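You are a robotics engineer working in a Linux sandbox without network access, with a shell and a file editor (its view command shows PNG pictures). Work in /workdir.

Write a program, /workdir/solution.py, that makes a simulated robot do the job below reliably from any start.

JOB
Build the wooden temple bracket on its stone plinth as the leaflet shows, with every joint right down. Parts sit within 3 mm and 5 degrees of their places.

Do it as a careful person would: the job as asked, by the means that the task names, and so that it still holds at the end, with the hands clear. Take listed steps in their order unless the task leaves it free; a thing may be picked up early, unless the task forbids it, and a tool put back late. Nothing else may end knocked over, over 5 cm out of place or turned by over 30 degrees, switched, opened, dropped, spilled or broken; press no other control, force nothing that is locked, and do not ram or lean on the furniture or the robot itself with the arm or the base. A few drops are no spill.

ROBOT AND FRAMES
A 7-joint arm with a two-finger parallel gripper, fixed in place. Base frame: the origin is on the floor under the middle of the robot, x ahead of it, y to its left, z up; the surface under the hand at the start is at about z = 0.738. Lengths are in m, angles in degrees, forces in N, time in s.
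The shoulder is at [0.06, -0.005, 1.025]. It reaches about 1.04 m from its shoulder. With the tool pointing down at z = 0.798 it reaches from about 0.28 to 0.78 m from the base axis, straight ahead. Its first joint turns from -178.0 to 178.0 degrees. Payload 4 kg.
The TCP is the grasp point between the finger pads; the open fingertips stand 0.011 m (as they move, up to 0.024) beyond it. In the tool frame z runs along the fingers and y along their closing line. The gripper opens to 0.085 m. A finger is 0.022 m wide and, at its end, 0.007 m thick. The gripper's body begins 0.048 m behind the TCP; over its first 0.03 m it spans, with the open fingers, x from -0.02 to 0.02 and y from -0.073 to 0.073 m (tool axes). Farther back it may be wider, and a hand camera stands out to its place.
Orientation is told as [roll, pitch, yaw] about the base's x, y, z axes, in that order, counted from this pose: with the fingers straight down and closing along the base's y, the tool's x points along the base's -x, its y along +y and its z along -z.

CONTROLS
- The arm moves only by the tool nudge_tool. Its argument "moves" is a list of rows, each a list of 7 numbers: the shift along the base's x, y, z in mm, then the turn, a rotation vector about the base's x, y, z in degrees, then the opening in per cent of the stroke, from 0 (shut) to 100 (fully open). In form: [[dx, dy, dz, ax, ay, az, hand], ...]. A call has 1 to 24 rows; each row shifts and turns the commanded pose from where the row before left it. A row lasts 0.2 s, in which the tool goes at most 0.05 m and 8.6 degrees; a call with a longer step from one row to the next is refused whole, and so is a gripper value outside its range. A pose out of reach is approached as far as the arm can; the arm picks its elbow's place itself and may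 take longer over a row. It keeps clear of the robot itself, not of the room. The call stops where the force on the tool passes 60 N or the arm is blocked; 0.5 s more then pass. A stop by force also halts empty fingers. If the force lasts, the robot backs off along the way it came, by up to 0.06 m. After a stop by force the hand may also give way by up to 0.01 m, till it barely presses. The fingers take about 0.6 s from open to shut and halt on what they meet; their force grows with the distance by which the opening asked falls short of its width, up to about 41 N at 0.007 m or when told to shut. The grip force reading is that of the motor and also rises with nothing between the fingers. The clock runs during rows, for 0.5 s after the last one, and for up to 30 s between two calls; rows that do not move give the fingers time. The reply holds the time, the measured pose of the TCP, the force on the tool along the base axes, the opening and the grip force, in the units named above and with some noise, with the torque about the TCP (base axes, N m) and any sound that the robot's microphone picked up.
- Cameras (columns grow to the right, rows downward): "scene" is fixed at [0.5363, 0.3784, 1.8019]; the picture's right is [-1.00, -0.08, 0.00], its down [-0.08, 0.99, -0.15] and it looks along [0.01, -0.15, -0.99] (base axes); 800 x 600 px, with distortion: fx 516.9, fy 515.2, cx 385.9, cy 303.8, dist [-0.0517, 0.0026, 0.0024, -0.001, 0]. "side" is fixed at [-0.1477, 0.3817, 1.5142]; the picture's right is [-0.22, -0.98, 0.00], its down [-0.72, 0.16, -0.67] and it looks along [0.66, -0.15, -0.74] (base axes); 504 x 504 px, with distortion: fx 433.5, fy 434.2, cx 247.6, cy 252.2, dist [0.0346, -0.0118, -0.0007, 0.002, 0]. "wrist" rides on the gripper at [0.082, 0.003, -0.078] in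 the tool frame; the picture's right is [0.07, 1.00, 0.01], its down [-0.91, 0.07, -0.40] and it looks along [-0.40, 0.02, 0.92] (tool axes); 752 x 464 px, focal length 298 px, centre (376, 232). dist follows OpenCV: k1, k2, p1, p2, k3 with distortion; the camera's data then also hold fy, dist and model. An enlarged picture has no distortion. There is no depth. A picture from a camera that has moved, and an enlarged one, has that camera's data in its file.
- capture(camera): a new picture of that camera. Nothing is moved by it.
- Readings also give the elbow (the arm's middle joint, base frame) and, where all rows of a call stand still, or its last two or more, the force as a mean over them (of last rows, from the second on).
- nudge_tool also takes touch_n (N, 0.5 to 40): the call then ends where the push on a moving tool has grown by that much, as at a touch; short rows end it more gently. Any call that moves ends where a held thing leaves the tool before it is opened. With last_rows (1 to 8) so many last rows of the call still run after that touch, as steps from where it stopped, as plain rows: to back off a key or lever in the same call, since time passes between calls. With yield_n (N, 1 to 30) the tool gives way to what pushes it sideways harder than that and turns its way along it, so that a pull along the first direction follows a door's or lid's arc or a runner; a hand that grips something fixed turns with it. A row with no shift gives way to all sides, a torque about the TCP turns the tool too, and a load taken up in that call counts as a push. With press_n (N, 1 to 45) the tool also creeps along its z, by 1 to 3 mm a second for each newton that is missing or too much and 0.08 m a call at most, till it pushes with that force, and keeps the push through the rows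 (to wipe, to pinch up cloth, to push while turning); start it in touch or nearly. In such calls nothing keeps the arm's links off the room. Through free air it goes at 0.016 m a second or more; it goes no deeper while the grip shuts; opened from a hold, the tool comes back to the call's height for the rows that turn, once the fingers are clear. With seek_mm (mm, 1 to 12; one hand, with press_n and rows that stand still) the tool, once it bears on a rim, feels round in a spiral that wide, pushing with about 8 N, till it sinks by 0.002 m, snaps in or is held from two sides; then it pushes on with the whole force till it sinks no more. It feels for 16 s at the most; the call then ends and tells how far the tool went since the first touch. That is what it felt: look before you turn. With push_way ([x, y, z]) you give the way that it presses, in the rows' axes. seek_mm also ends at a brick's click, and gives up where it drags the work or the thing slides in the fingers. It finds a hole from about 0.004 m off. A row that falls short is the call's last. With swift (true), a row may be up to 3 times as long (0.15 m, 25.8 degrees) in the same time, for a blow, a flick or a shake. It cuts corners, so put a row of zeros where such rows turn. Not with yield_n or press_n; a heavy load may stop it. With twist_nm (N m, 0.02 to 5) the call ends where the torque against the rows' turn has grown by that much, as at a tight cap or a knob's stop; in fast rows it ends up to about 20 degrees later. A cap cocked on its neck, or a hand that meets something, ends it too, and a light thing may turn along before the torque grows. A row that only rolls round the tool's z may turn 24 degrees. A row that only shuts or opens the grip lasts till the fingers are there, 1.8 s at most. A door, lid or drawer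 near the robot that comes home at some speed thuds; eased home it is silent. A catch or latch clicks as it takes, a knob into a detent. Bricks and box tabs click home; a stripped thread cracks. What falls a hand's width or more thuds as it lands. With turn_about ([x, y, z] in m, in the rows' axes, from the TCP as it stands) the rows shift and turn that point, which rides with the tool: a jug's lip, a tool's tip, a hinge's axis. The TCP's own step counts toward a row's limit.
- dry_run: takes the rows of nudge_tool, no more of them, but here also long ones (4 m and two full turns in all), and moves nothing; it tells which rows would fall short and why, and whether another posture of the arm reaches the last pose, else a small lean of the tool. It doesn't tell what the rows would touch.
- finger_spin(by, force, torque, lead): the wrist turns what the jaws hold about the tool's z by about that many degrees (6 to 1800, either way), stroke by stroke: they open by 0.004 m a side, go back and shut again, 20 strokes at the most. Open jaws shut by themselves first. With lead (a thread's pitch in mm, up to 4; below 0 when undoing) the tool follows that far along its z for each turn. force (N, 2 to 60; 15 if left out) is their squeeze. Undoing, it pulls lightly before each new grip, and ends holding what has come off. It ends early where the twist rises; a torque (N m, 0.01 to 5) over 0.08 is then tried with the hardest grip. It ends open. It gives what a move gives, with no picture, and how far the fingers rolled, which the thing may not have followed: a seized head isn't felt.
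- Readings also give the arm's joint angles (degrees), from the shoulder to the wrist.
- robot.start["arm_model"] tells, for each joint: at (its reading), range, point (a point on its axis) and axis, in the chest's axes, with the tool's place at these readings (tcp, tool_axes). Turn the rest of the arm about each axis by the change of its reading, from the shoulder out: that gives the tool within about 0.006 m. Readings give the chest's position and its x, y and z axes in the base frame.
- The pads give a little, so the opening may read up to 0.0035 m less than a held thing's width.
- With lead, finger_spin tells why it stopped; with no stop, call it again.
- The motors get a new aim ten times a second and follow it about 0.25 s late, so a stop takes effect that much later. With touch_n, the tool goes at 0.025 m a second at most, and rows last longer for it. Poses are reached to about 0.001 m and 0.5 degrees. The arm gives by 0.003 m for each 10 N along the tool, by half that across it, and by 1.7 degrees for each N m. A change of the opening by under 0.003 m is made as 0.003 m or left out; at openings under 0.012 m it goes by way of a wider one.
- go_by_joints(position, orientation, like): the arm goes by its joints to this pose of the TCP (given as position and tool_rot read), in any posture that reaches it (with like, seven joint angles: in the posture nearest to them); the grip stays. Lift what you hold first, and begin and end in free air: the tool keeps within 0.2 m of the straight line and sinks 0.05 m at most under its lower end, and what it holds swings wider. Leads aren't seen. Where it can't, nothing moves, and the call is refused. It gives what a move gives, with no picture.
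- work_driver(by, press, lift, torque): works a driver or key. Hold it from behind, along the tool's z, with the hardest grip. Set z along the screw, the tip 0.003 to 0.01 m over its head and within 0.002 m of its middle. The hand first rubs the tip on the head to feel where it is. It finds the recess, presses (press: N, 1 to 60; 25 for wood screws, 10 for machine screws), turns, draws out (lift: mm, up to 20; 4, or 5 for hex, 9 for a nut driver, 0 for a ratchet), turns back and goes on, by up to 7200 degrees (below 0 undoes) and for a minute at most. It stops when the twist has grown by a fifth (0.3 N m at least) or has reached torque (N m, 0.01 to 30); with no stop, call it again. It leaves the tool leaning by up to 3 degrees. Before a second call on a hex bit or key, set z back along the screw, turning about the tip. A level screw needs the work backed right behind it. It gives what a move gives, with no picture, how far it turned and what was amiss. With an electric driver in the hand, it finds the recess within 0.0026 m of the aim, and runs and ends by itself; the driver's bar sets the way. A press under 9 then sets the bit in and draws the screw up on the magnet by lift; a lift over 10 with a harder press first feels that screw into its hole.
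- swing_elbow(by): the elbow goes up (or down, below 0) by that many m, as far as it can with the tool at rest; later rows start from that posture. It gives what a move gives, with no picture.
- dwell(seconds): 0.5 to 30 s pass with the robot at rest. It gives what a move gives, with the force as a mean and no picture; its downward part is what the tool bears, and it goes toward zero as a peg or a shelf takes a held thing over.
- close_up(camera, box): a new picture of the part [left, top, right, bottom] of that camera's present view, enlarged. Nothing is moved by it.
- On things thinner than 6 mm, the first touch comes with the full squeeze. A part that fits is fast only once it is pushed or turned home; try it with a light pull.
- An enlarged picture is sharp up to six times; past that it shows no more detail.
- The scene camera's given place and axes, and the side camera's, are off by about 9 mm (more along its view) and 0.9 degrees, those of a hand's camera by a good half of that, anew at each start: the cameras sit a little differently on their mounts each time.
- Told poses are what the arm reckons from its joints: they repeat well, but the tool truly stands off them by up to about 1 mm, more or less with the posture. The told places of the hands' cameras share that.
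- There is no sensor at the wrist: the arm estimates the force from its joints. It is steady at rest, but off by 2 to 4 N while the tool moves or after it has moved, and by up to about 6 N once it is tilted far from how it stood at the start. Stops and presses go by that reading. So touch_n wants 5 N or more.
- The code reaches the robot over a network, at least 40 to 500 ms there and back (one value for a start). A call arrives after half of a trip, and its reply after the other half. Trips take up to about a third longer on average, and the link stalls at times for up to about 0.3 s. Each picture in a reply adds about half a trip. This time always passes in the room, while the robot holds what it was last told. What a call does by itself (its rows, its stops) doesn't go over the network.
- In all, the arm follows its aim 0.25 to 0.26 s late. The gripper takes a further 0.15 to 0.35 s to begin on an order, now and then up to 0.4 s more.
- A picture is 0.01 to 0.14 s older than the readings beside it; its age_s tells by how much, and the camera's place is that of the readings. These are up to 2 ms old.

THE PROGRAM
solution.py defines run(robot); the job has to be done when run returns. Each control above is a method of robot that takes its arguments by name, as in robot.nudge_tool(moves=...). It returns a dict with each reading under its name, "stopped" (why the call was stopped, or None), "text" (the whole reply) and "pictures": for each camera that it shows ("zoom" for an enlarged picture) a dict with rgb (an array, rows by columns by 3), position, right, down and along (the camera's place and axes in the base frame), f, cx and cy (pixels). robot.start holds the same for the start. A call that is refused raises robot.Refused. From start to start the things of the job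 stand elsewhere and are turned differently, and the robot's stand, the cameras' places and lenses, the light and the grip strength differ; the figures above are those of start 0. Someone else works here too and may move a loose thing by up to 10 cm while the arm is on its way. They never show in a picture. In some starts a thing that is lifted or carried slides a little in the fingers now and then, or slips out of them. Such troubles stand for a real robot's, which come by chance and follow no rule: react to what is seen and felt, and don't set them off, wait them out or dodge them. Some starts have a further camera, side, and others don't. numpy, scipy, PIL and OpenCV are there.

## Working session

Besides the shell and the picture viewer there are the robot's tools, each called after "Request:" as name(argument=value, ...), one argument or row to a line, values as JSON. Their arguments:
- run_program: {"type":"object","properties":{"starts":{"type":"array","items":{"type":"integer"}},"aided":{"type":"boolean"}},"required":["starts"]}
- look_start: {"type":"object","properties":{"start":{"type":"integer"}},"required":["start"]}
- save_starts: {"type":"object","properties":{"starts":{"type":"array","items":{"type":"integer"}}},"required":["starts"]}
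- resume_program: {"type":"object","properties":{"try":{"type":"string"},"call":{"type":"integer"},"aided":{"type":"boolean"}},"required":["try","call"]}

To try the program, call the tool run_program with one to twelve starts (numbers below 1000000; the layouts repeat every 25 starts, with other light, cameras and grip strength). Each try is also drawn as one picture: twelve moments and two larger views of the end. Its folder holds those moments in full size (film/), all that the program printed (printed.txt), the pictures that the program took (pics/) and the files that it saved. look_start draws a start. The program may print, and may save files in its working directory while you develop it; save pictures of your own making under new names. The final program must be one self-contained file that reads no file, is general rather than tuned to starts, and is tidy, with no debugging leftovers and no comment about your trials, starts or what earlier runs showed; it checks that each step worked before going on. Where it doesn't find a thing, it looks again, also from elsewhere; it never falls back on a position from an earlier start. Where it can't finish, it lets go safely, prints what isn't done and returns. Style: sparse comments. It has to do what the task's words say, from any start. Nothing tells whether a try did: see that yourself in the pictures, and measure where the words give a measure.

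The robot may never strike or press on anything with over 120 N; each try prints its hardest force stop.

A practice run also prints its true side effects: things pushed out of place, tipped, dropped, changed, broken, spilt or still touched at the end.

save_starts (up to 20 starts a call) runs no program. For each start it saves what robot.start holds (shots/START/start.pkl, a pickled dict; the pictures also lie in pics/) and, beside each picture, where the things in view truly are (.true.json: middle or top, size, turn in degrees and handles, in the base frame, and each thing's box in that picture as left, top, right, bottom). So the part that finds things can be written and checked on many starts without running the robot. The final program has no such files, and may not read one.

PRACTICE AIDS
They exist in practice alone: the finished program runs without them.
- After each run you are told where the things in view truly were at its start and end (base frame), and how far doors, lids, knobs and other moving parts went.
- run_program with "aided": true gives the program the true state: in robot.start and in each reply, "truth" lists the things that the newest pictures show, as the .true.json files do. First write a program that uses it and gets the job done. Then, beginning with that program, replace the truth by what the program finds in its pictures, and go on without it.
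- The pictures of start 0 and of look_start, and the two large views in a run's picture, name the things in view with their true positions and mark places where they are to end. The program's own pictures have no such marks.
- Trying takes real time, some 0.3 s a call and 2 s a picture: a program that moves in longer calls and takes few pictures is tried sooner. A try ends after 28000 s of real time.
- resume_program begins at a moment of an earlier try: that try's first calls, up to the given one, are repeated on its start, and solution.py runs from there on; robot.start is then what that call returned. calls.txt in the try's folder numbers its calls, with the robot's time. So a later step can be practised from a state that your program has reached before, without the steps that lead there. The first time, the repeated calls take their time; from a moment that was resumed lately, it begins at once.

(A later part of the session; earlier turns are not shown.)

```bash
cd /workdir; cat src/f_site.py src/d_find.py
```

```text
class Site:
    """What is known of the table, the loose parts and the tower."""

    def __init__(self, arm):
        self.arm, self.seats = arm, leaflet()
        self.loose, self.held, self.clutter = [], None, np.zeros((0, 3))
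        self.table, self.scale, self.area = 738.0, 1.0, None
        self.hints = []
        scene = arm.first["scene"]
        self.bearing = heading(scene.ground(scene.centre, self.table) - arm.shoulder)
        self.table_points = fan(np.r_[arm.shoulder[:2], self.table], self.bearing + span(26, 2), range(440, 700, 15))

    @property
    def plinth(self):
        return self.seats[0].part

    @property
    def tower(self):
        return [seat.part for seat in self.seats if seat.part]

    @property
    def parts(self):
        return self.tower + self.loose

    def missing(self):
        needed = collections.Counter(seat.kind for seat in self.seats if not seat.part)
        return needed - collections.Counter(part.kind for part in self.loose + [self.held] if part)

    def space(self, without=None, also=()):
        return Space(self.arm, self.table, [p for p in self.parts if p is not without] + list(also), self.clutter)

    def travel(self, goal, opening=None):
        arm = self.arm
        widest = arm.opening if opening is None else max(arm.opening, opening)
        poses = self.space().route(arm.aim, goal, widest, self.held)
        if opening is not None and opening > arm.opening + 1 and not arm.follow([poses.pop(0)]):
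            raise Trouble("the hand was stopped on its way")
        if not arm.follow(poses, opening, rest=2):
            raise Trouble("the hand was stopped on its way")

    def lookout(self, azimuth):
        """A pose high over the table's near side from which the hand's camera looks across it."""
        azimuth += self.bearing
        out = apply(turn(azimuth * Z), X)
        place = np.r_[self.arm.shoulder[:2], self.table + 300] + 450 * out
        return about(place, turn(30 * np.cross(out, Z))) @ pointing(place, azimuth - 90, 12)

    def vantage(self, target, side, distance, slant):
        """A free pose from which the hand's camera sees the target from that side, or None."""
        eye = target + distance * apply(turn(side * Z) @ turn(slant * Y), Z)
        space = self.space()
        for twist, off in itertools.product((0, 25, -25, 180, 90, -90), (20, 33, 8)):
            tool = turn((side + 180) * Z) @ DOWN @ turn(-slant * Y) @ turn(twist * Z) @ turn(off * Y)
            tool = frame(eye - apply(tool, self.arm.camera[:3, 3])) @ tool
            if space.workable(tool, 0) is not None and not space.blocked(tool, STROKE, 18):
                return tool
        return None

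    def view_from(self, target, side, distance, slant):
        tool = self.vantage(target, side, distance, slant)
        if tool is None:
            return []
        self.travel(tool, STROKE)
        return [self.arm.picture("wrist")]

    def survey(self):
        arm, sweep = self.arm, []
        self.seats[0].part = None
        arm.follow([raised(arm.aim, max(self.table + 310 - arm.aim[2, 3], 0))], STROKE)
        arm.jump(self.lookout(-50))
        for azimuth in range(-50, 51, 10):
            arm.follow([self.lookout(azimuth)], rest=2)
            sweep.append(arm.picture("wrist"))
        self.seats[0].part = find_plinth(sweep, self.table_points)
        if not self.plinth:
            raise Trouble("the plinth is not to be seen")
        self.clutter = find_clutter(sweep, self.table)
        views = sweep + self.circle_plinth()
        self.calibrate_on_plinth(views)
        self.clutter = find_clutter(sweep, self.table)
        self.aim_fixed_cameras()
        self.look_round()
        self.calibrate_on_parts(views)
        self.find_front(views)
        for part in self.parts:
            self.clutter = self.clutter[(np.abs(part.local(self.clutter)) > part.shape.high + (14, 14, 45)).any(1)]
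        self.clutter = crowded(self.clutter)
        self.area = Delaunay([part.centre[:2] for part in self.parts])

    def circle_plinth(self):
        centre, views = self.plinth.centre, []
        back = heading(self.arm.shoulder - centre)
        for side, distance, slant in ((-25, 290, 15), (-45, 220, 35), (-100, 230, 30), (-150, 300, 0),
                                      (-190, 220, 15), (-250, 230, 30), (-290, 300, 20), (-325, 220, 35)):
            views += self.view_from(centre, back + side, distance, slant)
        return views

    def sight_plinth(self, view, reach):
        found = plinths_in(view, grey_of(view, self.table_points), self.plinth.pose[:3, 3], reach)
        return max(found, key=lambda part: part.quality, default=None)

    def calibrate_on_plinth(self, views):
        plinth, used = self.plinth, []
        for view in views:
            if seen := self.sight_plinth(view, 45):
                view.drift = plinth.centre - view.eye - (seen.centre - view.eye) * plinth.scale / seen.scale
                used.append(view)
        freedoms = [loose(plinth, 15, 3, 15), ScaleFreedom([plinth], 0.05),
                    MountFreedom(self.arm.mounts["wrist"], [5, 5, 7, 0.6, 0.6, 0.6])]
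        fit(used, [plinth], freedoms + [DriftFreedom([view], 0.3) for view in used], rounds=(2.5, 1.5, 0.8, 0.4))
        DEBUG and DEBUG('plinth', len(used), plinth.quality, np.abs([view.drift for view in used]).max())
        if len(used) < 6 or views[-1] not in used or np.abs([view.drift for view in used]).max() > 3:
            raise Trouble("the views of the plinth don't agree")
        self.table, self.scale = plinth.pose[2, 3], plinth.scale

    def aim_fixed_cameras(self):
        self.travel(self.lookout(-45))
        view = self.arm.picture("scene")
        if seen := self.sight_plinth(view, 80):
            aim_camera(view, seen.at(nearest(alike(seen), self.plinth.pose)).bounds, self.plinth.bounds)

    def calibrate_on_parts(self, views):
        seen = {part: part.centre for part in self.parts}
        for part in self.loose:
            settle(views, part, self.parts, 9)
        parts = [self.plinth] + [part for part in self.loose if part.quality > 0.55]
        freedoms = [Freedom(self.parts, np.eye(4), [0, 0, 3, 0, 0, 0]), ScaleFreedom(self.loose, 0.02),
                    ScaleFreedom([self.plinth], 0.02), MountFreedom(self.arm.mounts["wrist"], [3, 3, 3, 0.4, 0.4, 0.4])]
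        freedoms += [loose(part, 3, 3) for part in parts] + [DriftFreedom([view], 0.15) for view in views]
        fit(views, parts, freedoms, self.parts, rounds=(1.2, 0.6, 0.4))
        self.table, self.scale = self.plinth.pose[2, 3], parts[-1].scale * 1.0025
        for part in self.parts:
            part.scale = self.scale
        aim_camera(self.arm.first["scene"], np.array([seen[p] for p in parts]), np.array([p.centre for p in parts]))
        DEBUG and DEBUG('calibrated', self.table, self.scale, np.sort([p.quality for p in self.loose]), self.missing())

    def find_front(self, views):
        """Turns the plinth's frame so that the plaque faces its -y."""
        plinth = self.plinth
        for side, slant in [(None, 0)] + list(itertools.product(range(4), (40, 30))):
            if side is not None:
                views = self.view_from(plinth.centre, heading(plinth.pose[:, 0]) + 90 * side - 90, 260, slant)
            shares = np.nan_to_num(plaque_shares(plinth, views, self.table_points, self.loose))
            DEBUG and DEBUG('plaque', shares)
            if shares.max() > 0.6:
                plinth.pose = plinth.pose @ turn(90 * shares.argmax() * Z)
                return
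        raise Trouble("the plinth's plaque is not to be seen")

    def lose(self, part):
        self.loose.remove(part)
        self.hints.append(part.centre)

    def look_at(self, point):
        spot = np.r_[point[:2], self.table]
        for distance, slant in ((300, 10), (340, 25), (400, 35)):
            tool = self.vantage(spot, heading(self.arm.shoulder - spot), distance, slant)
            if tool is not None:
                self.travel(tool, STROKE)
                return self.look_with("wrist", [True, False])

    def find_missing(self):
        while self.hints:
            point = self.hints.pop()
            if self.missing():
                self.look_at(point)
        if self.missing():
            self.look_round()

    def look_round(self):
        """Checks the loose parts from above, with the arm to either side, and finds those that are missing."""
        azimuth = heading(self.arm.pose[:3, 3] - self.arm.shoulder) - self.bearing
        side = np.copysign(45, azimuth)
        for side, attitudes in ((side, [True]), (-side, [True, False]), (side, [False])):
            self.travel(self.lookout(side), STROKE)
            self.look_with("scene", attitudes)
            if not self.missing():
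                return

    def look_with(self, camera, attitudes):
        whole, tiles = self.arm.picture(camera), {}
        grey, size = grey_of(whole, self.table_points), whole.size // (2 if camera == "wrist" else 4)

        def close_views(points):
            pixels = whole.project(points)
            low, high = np.clip([(pixels.min(0) - 4) // size, (pixels.max(0) + 4) // size], 0, whole.size // size - 1)
            cells = list(itertools.product(*(range(int(a), int(b) + 1) for a, b in zip(low, high))))
            for cell in cells:
                if cell not in tiles:
                    tiles[cell] = self.arm.picture(camera, np.r_[size * cell, size * cell + size])
            return [tiles[cell] for cell in cells]

        for part in list(self.loose):
            if whole.shows(part.corners, [p for p in self.parts if p is not part]).mean() > 0.8:
                twin = part.at(part.pose)
                settle(close_views(part.bounds), twin, [p for p in self.parts if p is not part], 3, 0.01)
                if twin.quality < 0.55:
                    DEBUG and DEBUG('gone', part.kind, twin.quality)
                    self.loose.remove(part)
        plan = Plan(whole, grey, self.plinth.pose[:3, 3] + 14 * Z, 620, self.parts, self.clutter)
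        for upright in attitudes:
            found = identify(plan, grey, close_views, self.missing(), self.scale, self.table, self.parts, upright)
            for part in sorted(found, key=lambda p: -p.quality):
                if part.kind in self.missing():
                    DEBUG and DEBUG('found', part.kind, part.centre, part.quality, tilt_of(part.pose))
                    self.loose.append(part)


HUES = {"wood": (-66, 34), "red": (-2, 30), "blue": (132, 40), "green": (-146, 34)}


def chroma(rgb):
    logs = np.log(rgb.astype(np.float32) + 8)
    return logs[..., ::2] - logs[..., 1:2]


def colour_masks(rgb, grey, least=0.16):
    red, blue = np.moveaxis(chroma(rgb) - grey, -1, 0)
    hue, vivid = heading([red, blue]), np.hypot(red, blue) > least
    return {name: vivid & (np.abs(wrap(hue - middle)) < half) for name, (middle, half) in HUES.items()}


def grey_of(view, table_points):
    """The colour that the bare table has in this view."""
    points = table_points[view.shows(table_points)]
    colours = view.sample(view.project(points)) if len(points) > 20 else view.rgb[::8, ::8].reshape(-1, 3)
    return np.median(chroma(colours), axis=0)


def fan(centre, azimuths, radii):
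    return np.array([centre + apply(turn(azimuth * Z), radius * X) for azimuth in azimuths for radius in radii])


def plinths_in(view, grey, centre, reach):
    """Fits the plinth round each patch of wood that could be its tenon."""
    masks = colour_masks(cv2.GaussianBlur(view.rgb, (0, 0), 0.8), grey)
    vivid = np.any(list(masks.values()), axis=0)
    _, _, stats, middles = cv2.connectedComponentsWithStats((masks["wood"] | masks["red"]).astype(np.uint8))
    for stat, middle in zip(stats[1:], middles[1:]):
        foot = view.ground(middle, centre[2] + 42) - 42 * Z
        width, height, side = np.array([stat[2], stat[3], np.sqrt(stat[4])]) * view.pixel_size(foot + 42 * Z)
        if not 12 < side < 34 or max(width, height) > 1.8 * side or np.linalg.norm(foot - centre) > reach:
            continue
        ring = fan(foot + SLAB * Z, range(0, 360, 15), (36, 48))
        ring = view.project(ring[view.shows(ring)]).astype(int)
        if len(ring) < 36 or vivid[ring[:, 1], ring[:, 0]].mean() > 0.3:
            continue
        trials = [Part("plinth", frame(foot) @ turn(yaw * Z), scale)
                  for yaw in range(0, 90, 15) for scale in (0.87, 0.93, 0.99, 1.05, 1.11)]
        best = max(trials, key=lambda part: search([view], loose(part, 1, 1), [3, 3, 0, 0, 0, 8], 3.0))
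        fit([view], [best], [loose(best, 5, 5, 0, 0.7), ScaleFreedom([best], 0.05)], rounds=(2.5, 1.5, 0.8))
        if best.quality > 0.35:
            yield best


def find_plinth(views, table_points):
    """The plinth that most views agree on."""
    found = [part for view in views
             for part in plinths_in(view, grey_of(view, table_points), table_points.mean(0), 500)]
    backing = [sum(other.quality - 0.3 for other in found if mismatch(part, other) < 30) for part in found]
    if max(backing, default=0) < 0.5:
        return None
    leader = found[int(np.argmax(backing))]
    best = max((part for part in found if mismatch(part, leader) < 30), key=lambda part: part.quality)
    return best.at(levelled(best.pose))


def aim_camera(view, seen, true):
    """Corrects a camera's mount so that things seen at some places come to lie at their true ones."""
    pixels = view.project(seen)

    def errors(twist):
        view.mount.error = frame(12 * twist[:3]) @ turn(0.7 * twist[3:])
        return np.r_[(view.project(true) - pixels).ravel() * view.pixel_size(true[0]), twist]

    errors(least_squares(errors, np.zeros(6), loss="soft_l1", f_scale=3).x)


def plaque_shares(plinth, views, table_points, others):
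    """For each side of the plinth, how much of the plaque's place is golden; NaN for a side not seen."""
    shares = np.full(4, np.nan)
    for view, side in itertools.product(views, range(4)):
        spin = turn(90 * side * Z)
        points = plinth.world(apply(spin, box(span(30, 3), [-66], (10, 12, 14))))
        seen = view.shows(points, [plinth, *others])
        if seen.mean() > 0.3 and unit(view.eye - points.mean(0)) @ (plinth.pose @ spin)[:3, 1] < -0.2:
            golden = colour_masks(view.sample(view.project(points[seen])), grey_of(view, table_points))["wood"]
            shares[side] = np.fmax(shares[side], golden.mean())
    return shares


def rests(kind, upright):
    """The ways in which a part can lie on a level top."""
    shape = SHAPES[kind]
    if upright:
        return [np.eye(4)]
    if kind == "column":
        return [turn(90 * Y) @ turn(roll * Z) for roll in (0, 30, 60)]
    return [turn(90 * X), turn(180 * X)] + ([turn(90 * Y)] if shape.symmetry == 180 and not shape.is_bar else [])


def laid(kind, scale, attitude, spot):
    """A part with that attitude, lying on the spot."""
    part = Part(kind, attitude, scale)
    return part.at(frame(spot - np.r_[part.centre[:2], part.corners[:, 2].min()]) @ attitude)


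def widened(mask, size):
    return cv2.dilate(mask, np.ones((size, size)))


def opened(mask, size):
    return cv2.morphologyEx(mask, cv2.MORPH_OPEN, np.ones((size, size)))


def closed(mask, size):
    return cv2.morphologyEx(mask, cv2.MORPH_CLOSE, np.ones((size, size)))


class Plan:
    """A view laid flat at one height: the patches of colour that no known part accounts for."""

    CELL = 2.0

    def __init__(self, view, grey, centre, reach, known, clutter):
        self.view, self.origin, self.cells = view, centre - reach * (X + Y), int(2 * reach / self.CELL)
        quad = self.cells / 2 + np.float32([(-9, -9), (9, -9), (9, 9), (-9, 9)])
        self.warp = cv2.getPerspectiveTransform(quad, view.project(self.place(quad)).astype(np.float32))
        masks = colour_masks(cv2.GaussianBlur(view.rgb, (0, 0), 0.8), grey)
        masks = {colour: self.flat(mask, 0) for colour, mask in masks.items()}
        pegs, floor = widened(masks["wood"], 3), widened(opened(masks["wood"] | masks["red"], 45), 3)
        self.masks = {colour: (mask if colour == "wood" else closed(mask | pegs & closed(mask, 11), 5)) & (1 - floor)
                      for colour, mask in masks.items()}
        self.hidden = self.flat(view.silhouette([]), 1)
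        tall = clutter[clutter[:, 2] > centre[2] + 70]
        for cell in (view.ground(view.project(tall[view.shows(tall)]), centre[2]) - self.origin)[:, :2] / self.CELL:
            cv2.circle(self.hidden, cell.astype(int).tolist(), 7, 1, -1)
        self.account_for(known)

    def place(self, cells):
        return self.origin + np.asarray(cells) * self.CELL @ np.eye(2, 3)

    def flat(self, mask, outside):
        return cv2.warpPerspective(mask.astype(np.uint8), self.warp, (self.cells, self.cells), borderValue=outside,
                                   flags=cv2.WARP_INVERSE_MAP | cv2.INTER_NEAREST)

    def account_for(self, parts):
        self.hidden |= widened(self.flat(self.view.silhouette(parts), 0), 3)

    def patches(self, colour):
        mask = opened(self.masks[colour] & (1 - self.hidden), 3)
        gap, most = (7, 25000) if colour in ("blue", "green") else (1, 8000)
        labels = cv2.connectedComponents(widened(mask, gap))[1] * mask
        areas = np.bincount(labels.ravel()) * self.CELL ** 2
        return [np.argwhere(labels == k)[:, ::-1] for k in range(1, len(areas)) if 250 < areas[k] < most]

    def match(self, patch, parts):
        """Shifts each part till its outline best covers the patch; gives the scores."""
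        half = int(1.2 * parts[0].radius / self.CELL) + 5
        corner = patch.min(0) - 3 * half // 2
        size = np.ptp(patch, axis=0) + 3 * half + 1
        value = 0.55 * cv2.getRectSubPix(self.hidden, size, corner + (size - 1) / 2).astype(np.float32)
        value[tuple((patch - corner).T[::-1])] = 1
        scores = []
        for part in parts:
            shadow = self.view.ground(self.view.project(part.world(part.shape.body.corners)), self.origin[2])
            middle = (shadow.min(0) + shadow.max(0)) / 2
            outline = cv2.convexHull((8 * ((shadow - middle)[:, :2] / self.CELL + half)).astype(np.int32))
            inner = cv2.fillConvexPoly(np.zeros((2 * half + 1,) * 2, np.float32), outline, 1, shift=3)
            rim = widened(inner, 9) - inner
            table = cv2.matchTemplate(value, inner / inner.sum() - 0.4 * rim / rim.sum(), cv2.TM_CCORR)
            _, score, _, cell = cv2.minMaxLoc(table)
            part.pose = frame(self.place(corner + cell + half) - middle) @ part.pose
            scores.append(score)
        return np.array(scores)


def colour_agreement(views, grey, part, others):
    """The share of a part in sight that has its colour, for its body or its pegs, whichever is worse."""
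    shares = []
    for colour, spots in part.shape.spots:
        points, hits = part.world(spots), []
        for view in filter(lambda v: v.frames(part), views):
            seen = view.shows(points, view.near(part, [part, *others]))
            if seen.any():
                masks = colour_masks(view.sample(view.project(points[seen])), grey, 0.1)
                hits += list(masks["wood"] | masks["red"] if colour in ("wood", "red") else masks[colour])
        if len(hits) >= 8:
            shares.append(np.mean(hits))
    return min(shares, default=0.0)


def guesses(plan, patch, kind, scale, level, upright):
    shape, spot = SHAPES[kind], np.r_[plan.place(patch.mean(0))[:2], level]
    for rest in rests(kind, upright):
        length, width, _ = np.ptp(apply(rest, shape.corners), axis=0)
        outline = 30 if kind == "column" and upright else 90 if abs(length - width) < 5 else 180
        parts = [laid(kind, scale, turn(yaw * Z) @ rest, spot) for yaw in range(0, outline, 3 if shape.is_bar else 10)]
        scores = plan.match(patch, parts)
        if scores.max() > 0.5:
            best = parts[scores.argmax()]
            for yaw in range(0, shape.symmetry if abs(rest[2, 2]) > 0.5 else 360, outline):
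                yield best.at(about(best.centre, turn(yaw * Z)) @ best.pose)


def settle(views, part, others, reach, size_doubt=0.0):
    """Fits a part that lies on a level top, from a rough guess."""
    search(views, loose(part, 1, 1), [reach, reach, 0, 0, 0, 3 if part.shape.is_bar else 15], 1.4, others)
    scale = part.scale
    fit(views, [part], [loose(part, 3, 8), ScaleFreedom([part], size_doubt)], others, rounds=(1.2, 0.6))
    part.scale = scale


def identify(plan, grey, close_views, wanted, scale, level, known, upright):
    """Finds parts of the wanted kinds in a plan; close_views gives the pictures to judge a place by."""
    found, refused = [], set()
    for colour in HUES:
        kinds = [kind for kind in SHAPES if kind in wanted and SHAPES[kind].colour == colour]
        while kinds and (patches := [p for p in plan.patches(colour) if p.tobytes() not in refused]):
            patch, others = patches[0], known + found
            refused.add(patch.tobytes())
            if np.hypot(*plan.place(patch.mean(0))[:2]) > 1000:
                continue
            trials = [part for kind in kinds for part in guesses(plan, patch, kind, scale, level, upright)]
            views = close_views(np.vstack([part.bounds for part in trials])) if trials else []
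            for part in trials:
                settle(views, part, others, 5, 0.01)
                part.quality *= min(1, 0.5 + 0.7 * colour_agreement(views, grey, part, others), part.evidence / 12)
            best = max(trials, key=lambda part: part.quality + 0.0003 * part.radius, default=None)
            DEBUG and DEBUG('identify', trials)
            if best and best.quality > 0.62:
                found.append(best)
                plan.account_for([best])
    return found


def stereo_points(first, second, table):
    """Places in space of the marks that two views both show."""
    pictures = [cv2.cvtColor(v.rgb, cv2.COLOR_RGB2GRAY) for v in (first, second)]
    marks = cv2.goodFeaturesToTrack(pictures[0], 2500, 0.004, 4, blockSize=5).reshape(-1, 2)
    marks = marks[first.shows(first.eye + 300 * first.rays(marks))]
    quad = (first.centre + 60 * np.array([(-1, -1), (1, -1), (1, 1), (-1, 1)])).astype(np.float32)
    points, likeness = np.zeros((len(marks), 3)), np.zeros(len(marks))
    window = (marks[:, None] + box(span(5, 1), span(5, 1), [0])[:, :2]).astype(np.float32)

    def patches(picture, shift):
        values = cv2.remap(picture, window + shift[:, None], None, cv2.INTER_LINEAR).astype(float)
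        return unit(values - values.mean(1, keepdims=True))

    for height in (30, 110, 170, 220):
        plane = cv2.getPerspectiveTransform(quad, second.project(first.ground(quad, table + height)).astype(np.float32))
        warped = cv2.warpPerspective(pictures[1], plane, tuple(first.size), flags=cv2.WARP_INVERSE_MAP | 1)
        moved = cv2.calcOpticalFlowPyrLK(pictures[0], warped, marks, None, winSize=(13, 13), maxLevel=2)[0]
        a, b = first.rays(marks), second.rays(cv2.perspectiveTransform(moved[None], plane)[0])
        base, normal = second.eye - first.eye, np.cross(a, b)
        depth = (np.cross(base, b) * normal).sum(1) / ((normal ** 2).sum(1) + 1e-12)
        meet = np.abs(unit(normal) @ base) < 0.6 * depth / first.f
        score = (patches(pictures[0], 0 * marks) * patches(warped, moved - marks)).sum(1) * meet
        better = score > likeness
        points[better], likeness[better] = (first.eye + depth[:, None] * a)[better], score[better]
    return points[likeness > 0.85]


def find_clutter(views, table):
    """Points on whatever stands on the table, from a row of views."""
    pairs = list(zip(views, views[1:])) + list(zip(views[1:], views))
    points = np.vstack([stereo_points(a, b, table) for a, b in pairs])
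    return crowded(points[(np.abs(points[:, 2] - table - 166) < 154) & (np.hypot(*points.T[:2]) < 1150)])


def crowded(points):
    return points[cKDTree(points).query_ball_point(points, 25, return_length=True) >= 6]
```

```bash
cd /workdir; cat dev/x_debug.py dev/x_state.py dev/lib.py dev/ed.py dev/calls.py dev/mont.py
```

```text
np.set_printoptions(precision=2, suppress=True, linewidth=200)
_t0 = time.time(); _summary = []; _states = {}; RESUME = None
class _Spy:
    def __init__(self, robot):
        self.robot, self.start, self.Refused, self.n, self.log, self.truth, self.t = robot, robot.start, robot.Refused, 0, [], None, 0
    def __getattr__(self, name):
        def call(**kw):
            self.n += 1
            try:
                r = getattr(self.robot, name)(**kw)
            except self.Refused as e:
                self.log.append((name, kw, str(e))); DEBUG('REFUSED', str(e)); raise
            self.log.append((name, kw, {k: ({c: {a: b for a, b in p.items() if a != 'rgb'} for c, p in v.items()} if k == 'pictures' else v) for k, v in r.items()}))
            self.truth = r.get('truth') or self.truth; self.t = r.get('time_s', self.t)
            for line in r['text'].splitlines():
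                if any(w in line for w in ('sound', 'reach', 'heard', 'short')): DEBUG('!!', line)
            return r
        return call
def _fmt(a):
    if isinstance(a, (float, np.floating)): return '%.2f' % a
    if isinstance(a, (list, tuple)): return '(' + ' '.join(map(_fmt, a)) + ')'
    return str(a)
def DEBUG(tag, *a, view=None, parts=()):
    if tag == 'identify': return
    if tag == 'state':
        _states[_spy.n] = dump_state(a[0]); return
    line = ' '.join(['%3d %4.0f %4.0f' % (_spy.n, _spy.t, time.time() - _t0), tag, *map(_fmt, a)])
    open('debug.txt', 'a').write(line + '\n')
    if tag in ('TROUBLE', 'END'): _summary.append(line[:170])
    if view is not None:
        im = view.rgb[..., ::-1].copy()
        for t in trace_all([view], parts, (), 2):
            g, tr = t.match(t.part.world(t.points), 0.3)
            for p, q in zip(t.origin, tr):
                cv2.circle(im, tuple(int(x) for x in p * 16), 12, (255, 255, 0) if q > 0.25 else (255, 0, 255), -1, cv2.LINE_AA, 4)
        cv2.imwrite('v%03d_%s.jpg' % (_spy.n, tag.strip()), im)
_run = run
def run(robot):
    global _spy
    _spy = _Spy(robot)
    try:
        if RESUME:
            folder, call = RESUME
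            _spy.start, log, _ = pickle.load(open(folder + '/log.pkl', 'rb'))
            _spy.log, _spy.n = log[:call], call
            b = load_state(folder, call, _spy); assert b.call == call
            b.build()
        else:
            _run(_spy)
    except Exception:
        DEBUG('CRASH', traceback.format_exc()); _summary.append(traceback.format_exc()[-200:])
    print('\n'.join(_summary[:3] + _summary[3:][-4:]))
    pickle.dump((_spy.start, _spy.log, _states), open('log.pkl', 'wb'))


import pickle, time, traceback, io
class _P(pickle.Pickler):
    def persistent_id(self, o):
        if isinstance(o, Shape): return ('shape', [k for k, v in SHAPES.items() if v is o][0])
        if isinstance(o, type) and globals().get(o.__name__) is o and o.__module__ == Part.__module__: return ('class', o.__name__)
        if isinstance(o, View): return ('none', 0)
        if isinstance(o, Arm): return ('none', 0)
class _U(pickle.Unpickler):
    def persistent_load(self, p):
        return SHAPES[p[1]] if p[0] == 'shape' else globals()[p[1]] if p[0] == 'class' else None
def dump_state(b):
    f = io.BytesIO(); a = b.arm
    _P(f).dump((b.__dict__, {k: v for k, v in a.__dict__.items() if k not in ('robot', 'first', 'mounts')}, {k: m.error for k, m in a.mounts.items()}))
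    return f.getvalue()
def load_state(folder, call, robot=None):
    start, log, states = pickle.load(open(folder + '/log.pkl', 'rb'))
    class Fake: pass
    fake = Fake(); fake.start = start
    b = Builder(Arm(fake)); b.arm.robot = robot
    call = max(k for k in states if k <= call)
    d, a, m = _U(io.BytesIO(states[call])).load()
    d.pop('arm'); b.__dict__.update(d); b.arm.__dict__.update(a)
    for k in m: b.arm.mounts[k].error = m[k]
    b.call = call
    return b
import glob,json,sys,os,pickle,time
sys.path.insert(0,'/workdir/dev')
from mont import mont
exec(compile(''.join(open(f).read() for f in sorted(glob.glob('/workdir/src/[a-y]_*.py'))),'/tmp/all.py','exec'))
open('/tmp/all.py','w').write(''.join(open(f).read() for f in sorted(glob.glob('/workdir/src/[a-y]_*.py'))))
np.set_printoptions(precision=2,suppress=True,linewidth=200)
def load(path):
    p=json.load(open(path[:-4]+'.json')); p['rgb']=cv2.imread(path)[...,::-1].copy(); return p
def draw(view,parts,k=1,others=()):
    im=cv2.resize(view.rgb[...,::-1],None,fx=k,fy=k,interpolation=cv2.INTER_CUBIC)
    for t in trace_all([view],parts,others,2):
        g,tr=t.match(t.part.world(t.points),0.3)
        for p,q in zip(t.origin,tr):
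            cv2.circle(im,tuple(int(x) for x in ((p+0.5)*k-0.5)*16),12,(255,255,0) if q>0.25 else (255,0,255),-1,cv2.LINE_AA,4)
    return im
NAMES={'stone plinth':'plinth','round column':'column'}
def truth(i):
    th={}
    for f in glob.glob(f'/workdir/shots/{i}/pics/*.true.json'):
        for t in json.load(open(f))['things']: th[(t['name'],tuple(t['centre']))]=t
    th=list(th.values()); s=[t for t in th if t['name']=='long green arm'][0]['size'][0]/.194
    return [Part(NAMES.get(t['name'],t['name']),frame([1000*t['centre'][0],1000*t['centre'][1],1000*t['foot_top_z'][0]])@turn(t['yaw']*Z),s) for t in th]
class FakeRobot:
    def __init__(s,start): s.start=start
def survey_data(i):
    d=sorted(glob.glob(f'/workdir/runs/00[78]_start{i}'))[-1]
    st,log=pickle.load(open(d+'/log.pkl','rb'))
    arm=Arm(FakeRobot(st)); files=[f for f in sorted(glob.glob(d+'/pics/*.png')) if '/000_' not in f]
    assert len(files)==len(log)
    V={}
    for f,l in zip(files,log):
        arm.pose,arm.opening,arm.elbow=l['pose'],l['opening'],l['elbow']
        v=arm.view('scene' if l['tag'] in('scene','tile') else 'wrist',load(f)); v.name=f.split('/')[-1][:3]
        V.setdefault(l['tag'],[]).append(v)
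    return arm,V
SETS=[0,1,4,6,7,9,12,13,16,22]
class End(Exception): pass
class Replay:
    class Refused(Exception): pass
    def __init__(s,d,last=None):
        s.d=d if d.startswith('/') else '/workdir/runs/'+d
        s.start,s.log=pickle.load(open(s.d+'/log.pkl','rb'))[:2]; s.n=0; s.last=last or len(s.log)
        s.files=iter([f for f in sorted(glob.glob(s.d+'/pics/*.png'),key=lambda f:int(f.split('/')[-1].split('_')[0])) if '/000_' not in f])
    def __getattr__(s,name):
        def call(**kw):
            if s.n>=s.last: raise End()
            nm,k,r=s.log[s.n]; s.n+=1
            if nm!=name: raise End(f'diverged at {s.n}: {nm} vs {name}')
            if isinstance(r,str): raise s.Refused(r)
            r=dict(r); r['pictures']={c:dict(p,rgb=cv2.imread(next(s.files))[...,::-1].copy()) for c,p in r.get('pictures',{}).items()}
            return r
        return call
exec(open('/workdir/dev/x_state.py').read())
def folder(tag):
    r,_,s=str(tag).partition(':'); return sorted(glob.glob(f'/workdir/runs/{int(r):03d}_start{s or "*"}'))[0]
def state(tag,call):
    d=folder(tag); R=Replay(d); b=load_state(d,call,R); R.n=b.call
    files=list(R.files); later=sum(len(r.get('pictures',{})) for _,_,r in R.log[b.call:] if not isinstance(r,str))
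    R.files=iter(files[len(files)-later:]); return b
import glob
def rep(a,b,n=1):
    hits=[f for f in sorted(glob.glob('/workdir/src/*.py')) if a in open(f).read()]
    assert len(hits)==1,(hits,a)
    s=open(hits[0]).read(); assert s.count(a)==n,(s.count(a),a)
    open(hits[0],'w').write(s.replace(a,b))
def redef(name,new):
    """replace a def (any indent) by name"""
    import re
    hits=[]
    for f in sorted(glob.glob('/workdir/src/*.py')):
        L=open(f).read().split('\n')
        for i,l in enumerate(L):
            if re.match(r'\s*(def|class) '+name+r'[(:]',l): hits.append((f,L,i))
    assert len(hits)==1,(name,len(hits))
    f,L,i=hits[0]; ind=len(L[i])-len(L[i].lstrip()); j=i+1
    while j<len(L) and (not L[j].strip() or len(L[j])-len(L[j].lstrip())>ind): j+=1
    while not L[j-1].strip(): j-=1
    if not new:
        while j<len(L)-1 and not L[j].strip(): j+=1
    open(f,'w').write('\n'.join(L[:i]+(new.strip('\n').split('\n') if new else [])+L[j:]))
import sys
exec(open('/workdir/dev/lib.py').read())
st,log=pickle.load(open(glob.glob(f'/workdir/runs/{sys.argv[1]}*')[0]+'/log.pkl','rb'))[:2]
a,b=int(sys.argv[2]),int(sys.argv[3])
def pose(p,r): return frame(1000*np.array(p),Rotation.from_euler('xyz',r,degrees=True).as_matrix())@DOWN
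aim=pose(st['position'],st['tool_rot'])
np.set_printoptions(precision=1)
for i,(n,kw,r) in enumerate(log,1):
    if isinstance(r,str):
        if a<=i<=b: print(i,n,'REFUSED',r)
        continue
    if n=='go_by_joints': aim=pose(kw['position'],kw['orientation'])
    elif n=='nudge_tool':
        for m in kw['moves']: aim=frame(aim[:3,3]+m[:3],(turn(m[3:6])@aim)[:3,:3])
    else: continue
    P=pose(r['position'],r['tool_rot'])
    if a<=i<=b: print(i,n[:5],len(kw.get('moves',[])),'t',r['time_s'],P[:3,3],'err',P[:3,3]-aim[:3,3],turn_of(P@inverse(aim)),'F',r['ft_force'],'o',r['opening'],r['grip_force'],np.array(r['joint angles']).round().astype(int),(r['stopped'] or '')[:60], [l for l in r['text'].splitlines() if l.split(':')[0] not in r and not l.startswith('stopped')] if len(sys.argv)>4 else '')
    if r['stopped']: aim=P
import sys,cv2,numpy as np
def mont(files,out,cols=2,w=752,label=True):
    ims=[]
    for f in files:
        im=cv2.imread(f) if isinstance(f,str) else f
        h=int(w*464/752); k=min(w/im.shape[1],h/im.shape[0])
        im=cv2.resize(im,None,fx=k,fy=k,interpolation=cv2.INTER_AREA)
        c=np.zeros((h,w,3),np.uint8); c[:min(h,im.shape[0]),:min(w,im.shape[1])]=im[:h,:w]
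        if label and isinstance(f,str): cv2.putText(c,f.split('/')[-1][:-4],(4,14),0,0.45,(0,255,255),1)
        ims.append(c)
    while len(ims)%cols: ims.append(np.zeros_like(ims[0]))
    cv2.imwrite(out,np.vstack([np.hstack(ims[i:i+cols]) for i in range(0,len(ims),cols)]))
if __name__=='__main__':
    mont(sys.argv[3:],'/tmp/m.png',int(sys.argv[1]),int(sys.argv[2]))
```

```bash
cd /workdir; ls runs/016_start3 | head -20; ls runs/016_start3 | wc -l; sed -n 1,80p runs/016_start3/debug.txt | cut -c1-220
```

```text
calls.txt
debug.txt
film
film.png
log.pkl
pics
printed.txt
solution.py
v058_locate.jpg
v064_tower.jpg
v066_tower.jpg
v068_tower.jpg
v071_tower.jpg
v074_locate.jpg
v080_tower.jpg
v082_tower.jpg
v084_tower.jpg
v087_tower.jpg
v089_locate.jpg
v095_tower.jpg
103
 40   60   41 plinth 13 0.76 0.64
 56   72   60 found green beam [333.78 549.69 757.43] 0.99 0.00
 56   72   60 found column [638.04 132.96 780.18] 0.98 0.00
 56   72   60 found green beam [391.75 536.16 757.43] 0.98 0.00
 56   72   60 found blue beam [405.73 475.16 757.43] 0.97 0.00
 56   72   60 found long green arm [530.51 440.53 762.85] 0.97 0.00
 56   72   60 found blue beam [452.77 439.63 757.43] 0.96 0.00
 56   72   60 found grooved block [576.98   6.22 757.43] 0.96 0.00
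 56   72   60 found grooved block [627.86 -70.39 757.43] 0.94 0.00
 56   72   60 found grooved block [682.07 376.98 757.43] 0.94 0.00
 56   72   60 found grooved block [707.72 -41.6  757.43] 0.94 0.00
 56   72   60 found grooved block [786.53 -40.81 757.43] 0.93 0.00
 56   72   60 found grooved block [833.96 -69.2  757.43] 0.92 0.00
 56   72   60 found long blue arm [564.2  365.97 762.85] 0.92 0.00
 56   72   60 found grooved block [711.42 321.4  757.43] 0.91 0.00
 56   72   60 found short blue arm [304.08 317.59 762.85] 0.91 0.00
 56   72   60 found grooved block [682.48 180.12 757.43] 0.90 0.00
 56   72   60 found small cross block [806.88  77.24 757.43] 0.90 0.00
 56   72   60 found large cross block [827.76 161.56 762.85] 0.89 0.00
 56   72   60 found short green arm [460.01 106.71 762.85] 0.84 0.00
 56   72   63 calibrated 747.25 1.08 [0.67 0.67 0.69 0.7  0.78 0.79 0.81 0.82 0.86 0.87 0.89 0.89 0.89 0.91 0.92 0.92 0.93 0.94 0.96] Counter()
 56   72   63 plaque [0. 0. 0. 1.]
 56   72   63 === plan column [637.27 136.21 780.71] 0.25 (7 25.91 15.00 [-10.06   0.    53.9 ])
 58   85   67 locate column [ 0.08 -0.07 -0.1 ] 1.00
 61   91   70 gripped 40.70 41.02 [ 0.8 -0.9  0.1]
 64   95   73 held [0.65 0.16 0.07] [-0.01 -0.08 -0.  ] (1.00)
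 64   95   73 tower [-0.77 -1.1  -0.  ] 0.85 (0.85)
 64   95   73   sight [-0.09  2.   28.86] [ 0.07 -0.12  0.14] F [2.5 0.9 0.3]
 66   96   75 held [ 0.02 -0.01 -0.01] [ 0.01  0.01 -0.02] (1.00)
 66   96   75 tower [-0.32 -0.21 -0.  ] 0.89 (0.89)
 66   96   75   sight [ 0.6   0.42 16.75] [ 0.07 -0.13  0.15] F [1.3 1.3 1.6]
 68  100   78 held [ 0.22 -0.01  0.04] [0.01 0.33 0.03] (1.00)
 68  100   78 tower [0.99 1.24 0.  ] 0.86 (0.86)
 68  100   78   sight [ 0.3  -0.2   0.77] [ 0.48 -0.04  0.11] F [1.9 1.7 1.8]
 71  103   80 tower [-0.25 -0.67 -0.  ] 0.84 (0.98 0.67)
 71  103   80 SEATED column [ 0.07  0.33 -0.02] [-0.05 -0.07  0.83] 0.98
 71  103   80 === plan large cross block [824.23 165.65 763.44] 0.25 (7 23.75 15.00 [-4.47 -0.   30.31])
 74  107   82 locate large cross block [-0.53  0.23 -0.39] 0.94
 77  113   85 gripped 55.90 56.14 [1.  0.9 3.1]
 80  118   91 held [-0.29  0.14 -0.18] [-0.08 -0.2   0.21] (0.90)
 80  118   91 tower [-0.28 -0.55 -0.  ] 0.97 (1.00)
 80  118   91   sight [-0.87  0.1  24.09] [ 0.22  0.26 -0.18] F [0.2 2.6 0.7]
 82  119   93 held [-0.02  0.03  0.03] [-0.04  0.    0.02] (0.91)
 82  119   93 tower [ 0.05  0.16 -0.  ] 0.97 (0.95)
 82  119   93   sight [-0.56  0.69 13.04] [0.22 0.3  0.27] F [2.7 0.5 2.6]
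 84  122   96 held [-0.    0.01 -0.01] [-0.02 -0.02 -0.  ] (0.91)
 84  122   96 tower [ 0.16 -0.22 -0.  ] 0.96 (1.00)
 84  122   96   sight [-0.24 -0.44  0.89] [0.22 0.33 0.27] F [1.2 2.2 2. ]
 87  125   99 tower [-0.14  0.38 -0.  ] 0.92 (0.92 1.00)
 87  125   99 SEATED large cross block [ 0.01  1.37 -0.31] [ 0.02 -0.15  0.27] 0.91
 87  125   99 === plan short blue arm [308.21 315.17 763.44] 0.34 (7 10.80 15.00 [17.84  0.   47.68])
 89  129  101 locate short blue arm [-0.5   0.02 -0.28] 0.93
 92  134  104 gripped 19.80 19.43 [0.3 2.1 4.3]
 95  139  108 held [-0.41  0.2  -0.59] [-0.02 -0.4   0.34] (0.96)
 95  139  108 tower [-0.2  0.   0. ] 0.79 (0.87)
 95  139  108   sight [-0.02 -0.78 27.81] [ 0.2  -0.21 -0.08] F [-0.2  1.8  0.9]
100  143  113 held [ 0.02 -0.05 -0.05] [ 0.01  0.06 -0.  ] (0.97)
100  143  113 tower [-0.15  0.1  -0.  ] 0.84 (0.90)
100  143  113   sight [-0.34 -0.03 14.61] [0.14 0.04 0.18] F [0.7 0.6 1.5]
102  146  116 held [ 0.04 -0.01  0.  ] [ 0.02  0.01 -0.03] (0.89)
102  146  116 tower [ 0.01  0.02 -0.  ] 0.85 (0.95)
102  146  116   sight [-0.01  0.27 -0.2 ] [0.16 0.05 0.23] F [1.5 1.2 4.3]
105  150  118 tower [-0.09 -0.05 -0.  ] 0.91 (0.96 0.94)
105  150  118 SEATED short blue arm [-0.16  1.02 -0.04] [0.01 0.09 0.19] 0.96
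105  150  118 === plan short green arm [462.52 109.18 763.44] 0.25 (7 10.80 15.00 [17.84  0.   47.68])
108  154  120 locate short green arm [-0.39  0.12 -0.06] 0.96
111  158  123 gripped 19.40 19.43 [1.8 0.6 2.4]
114  164  128 held [-0.08  0.12  0.08] [ 0.01 -0.04  0.07] (0.98)
114  164  128 tower [ 0.46 -0.41 -0.  ] 0.90 (0.90 0.94)
114  164  128   sight [ 0.23 -0.4  38.8 ] [0.13 0.28 0.1 ] F [1.6 0.5 0.6]
116  165  129 held [ 0.01 -0.   -0.02] [0.01 0.02 0.01] (0.98)
116  165  129 tower [-0.4  -0.09 -0.  ] 0.90 (0.87 0.96)
116  165  129   sight [-0.52  0.08 27.07] [0.09 0.27 0.09] F [1.7 0.7 2.7]
118  170  134 held [ 0.02 -0.03 -0.02] [0.01 0.03 0.01] (0.99)
118  170  134 tower [-0.06  0.21 -0.  ] 0.92 (0.93 0.96)
118  170  134   sight [-0.14 -0.14 -0.05] [0.09 0.32 0.08] F [2.2 0.3 1.2]
121  173  136 tower [ 0.39 -0.35 -0.  ] 0.94 (0.97 0.96 0.95)
121  173  136 SEATED short green arm [ 1.8   0.34 -0.11] [-0.05 -0.03  0.05] 0.97
121  173  136 === plan small cross block [804.27  82.56 758.04] 0.25 (7 17.27 15.00 [-3.35  0.   29.91])
124  178  139 locate small cross block [-0.44  0.24 -0.03] 0.94
```

View /workdir/runs/016_start3/film.png

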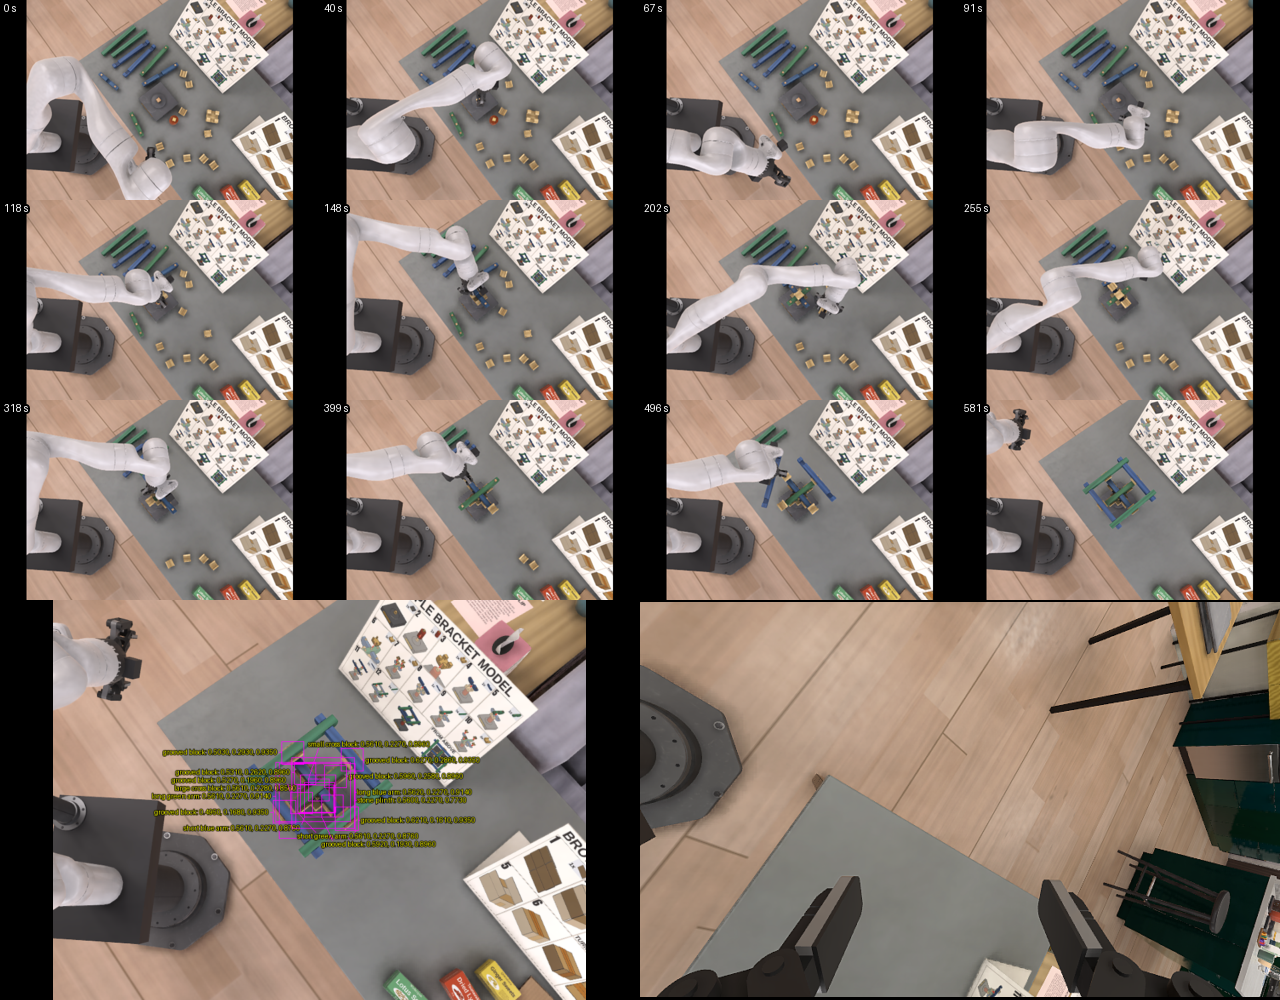

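```bash
cd /workdir; cat runs/016_start3/printed.txt | head; python dev/mont.py 2 752 runs/016_start3/v064_tower.jpg runs/016_start3/v066_tower.jpg runs/016_start3/v071_tower.jpg runs/016_start3/v080_tower.jpg
```

```text
385  581  515 END 0
```

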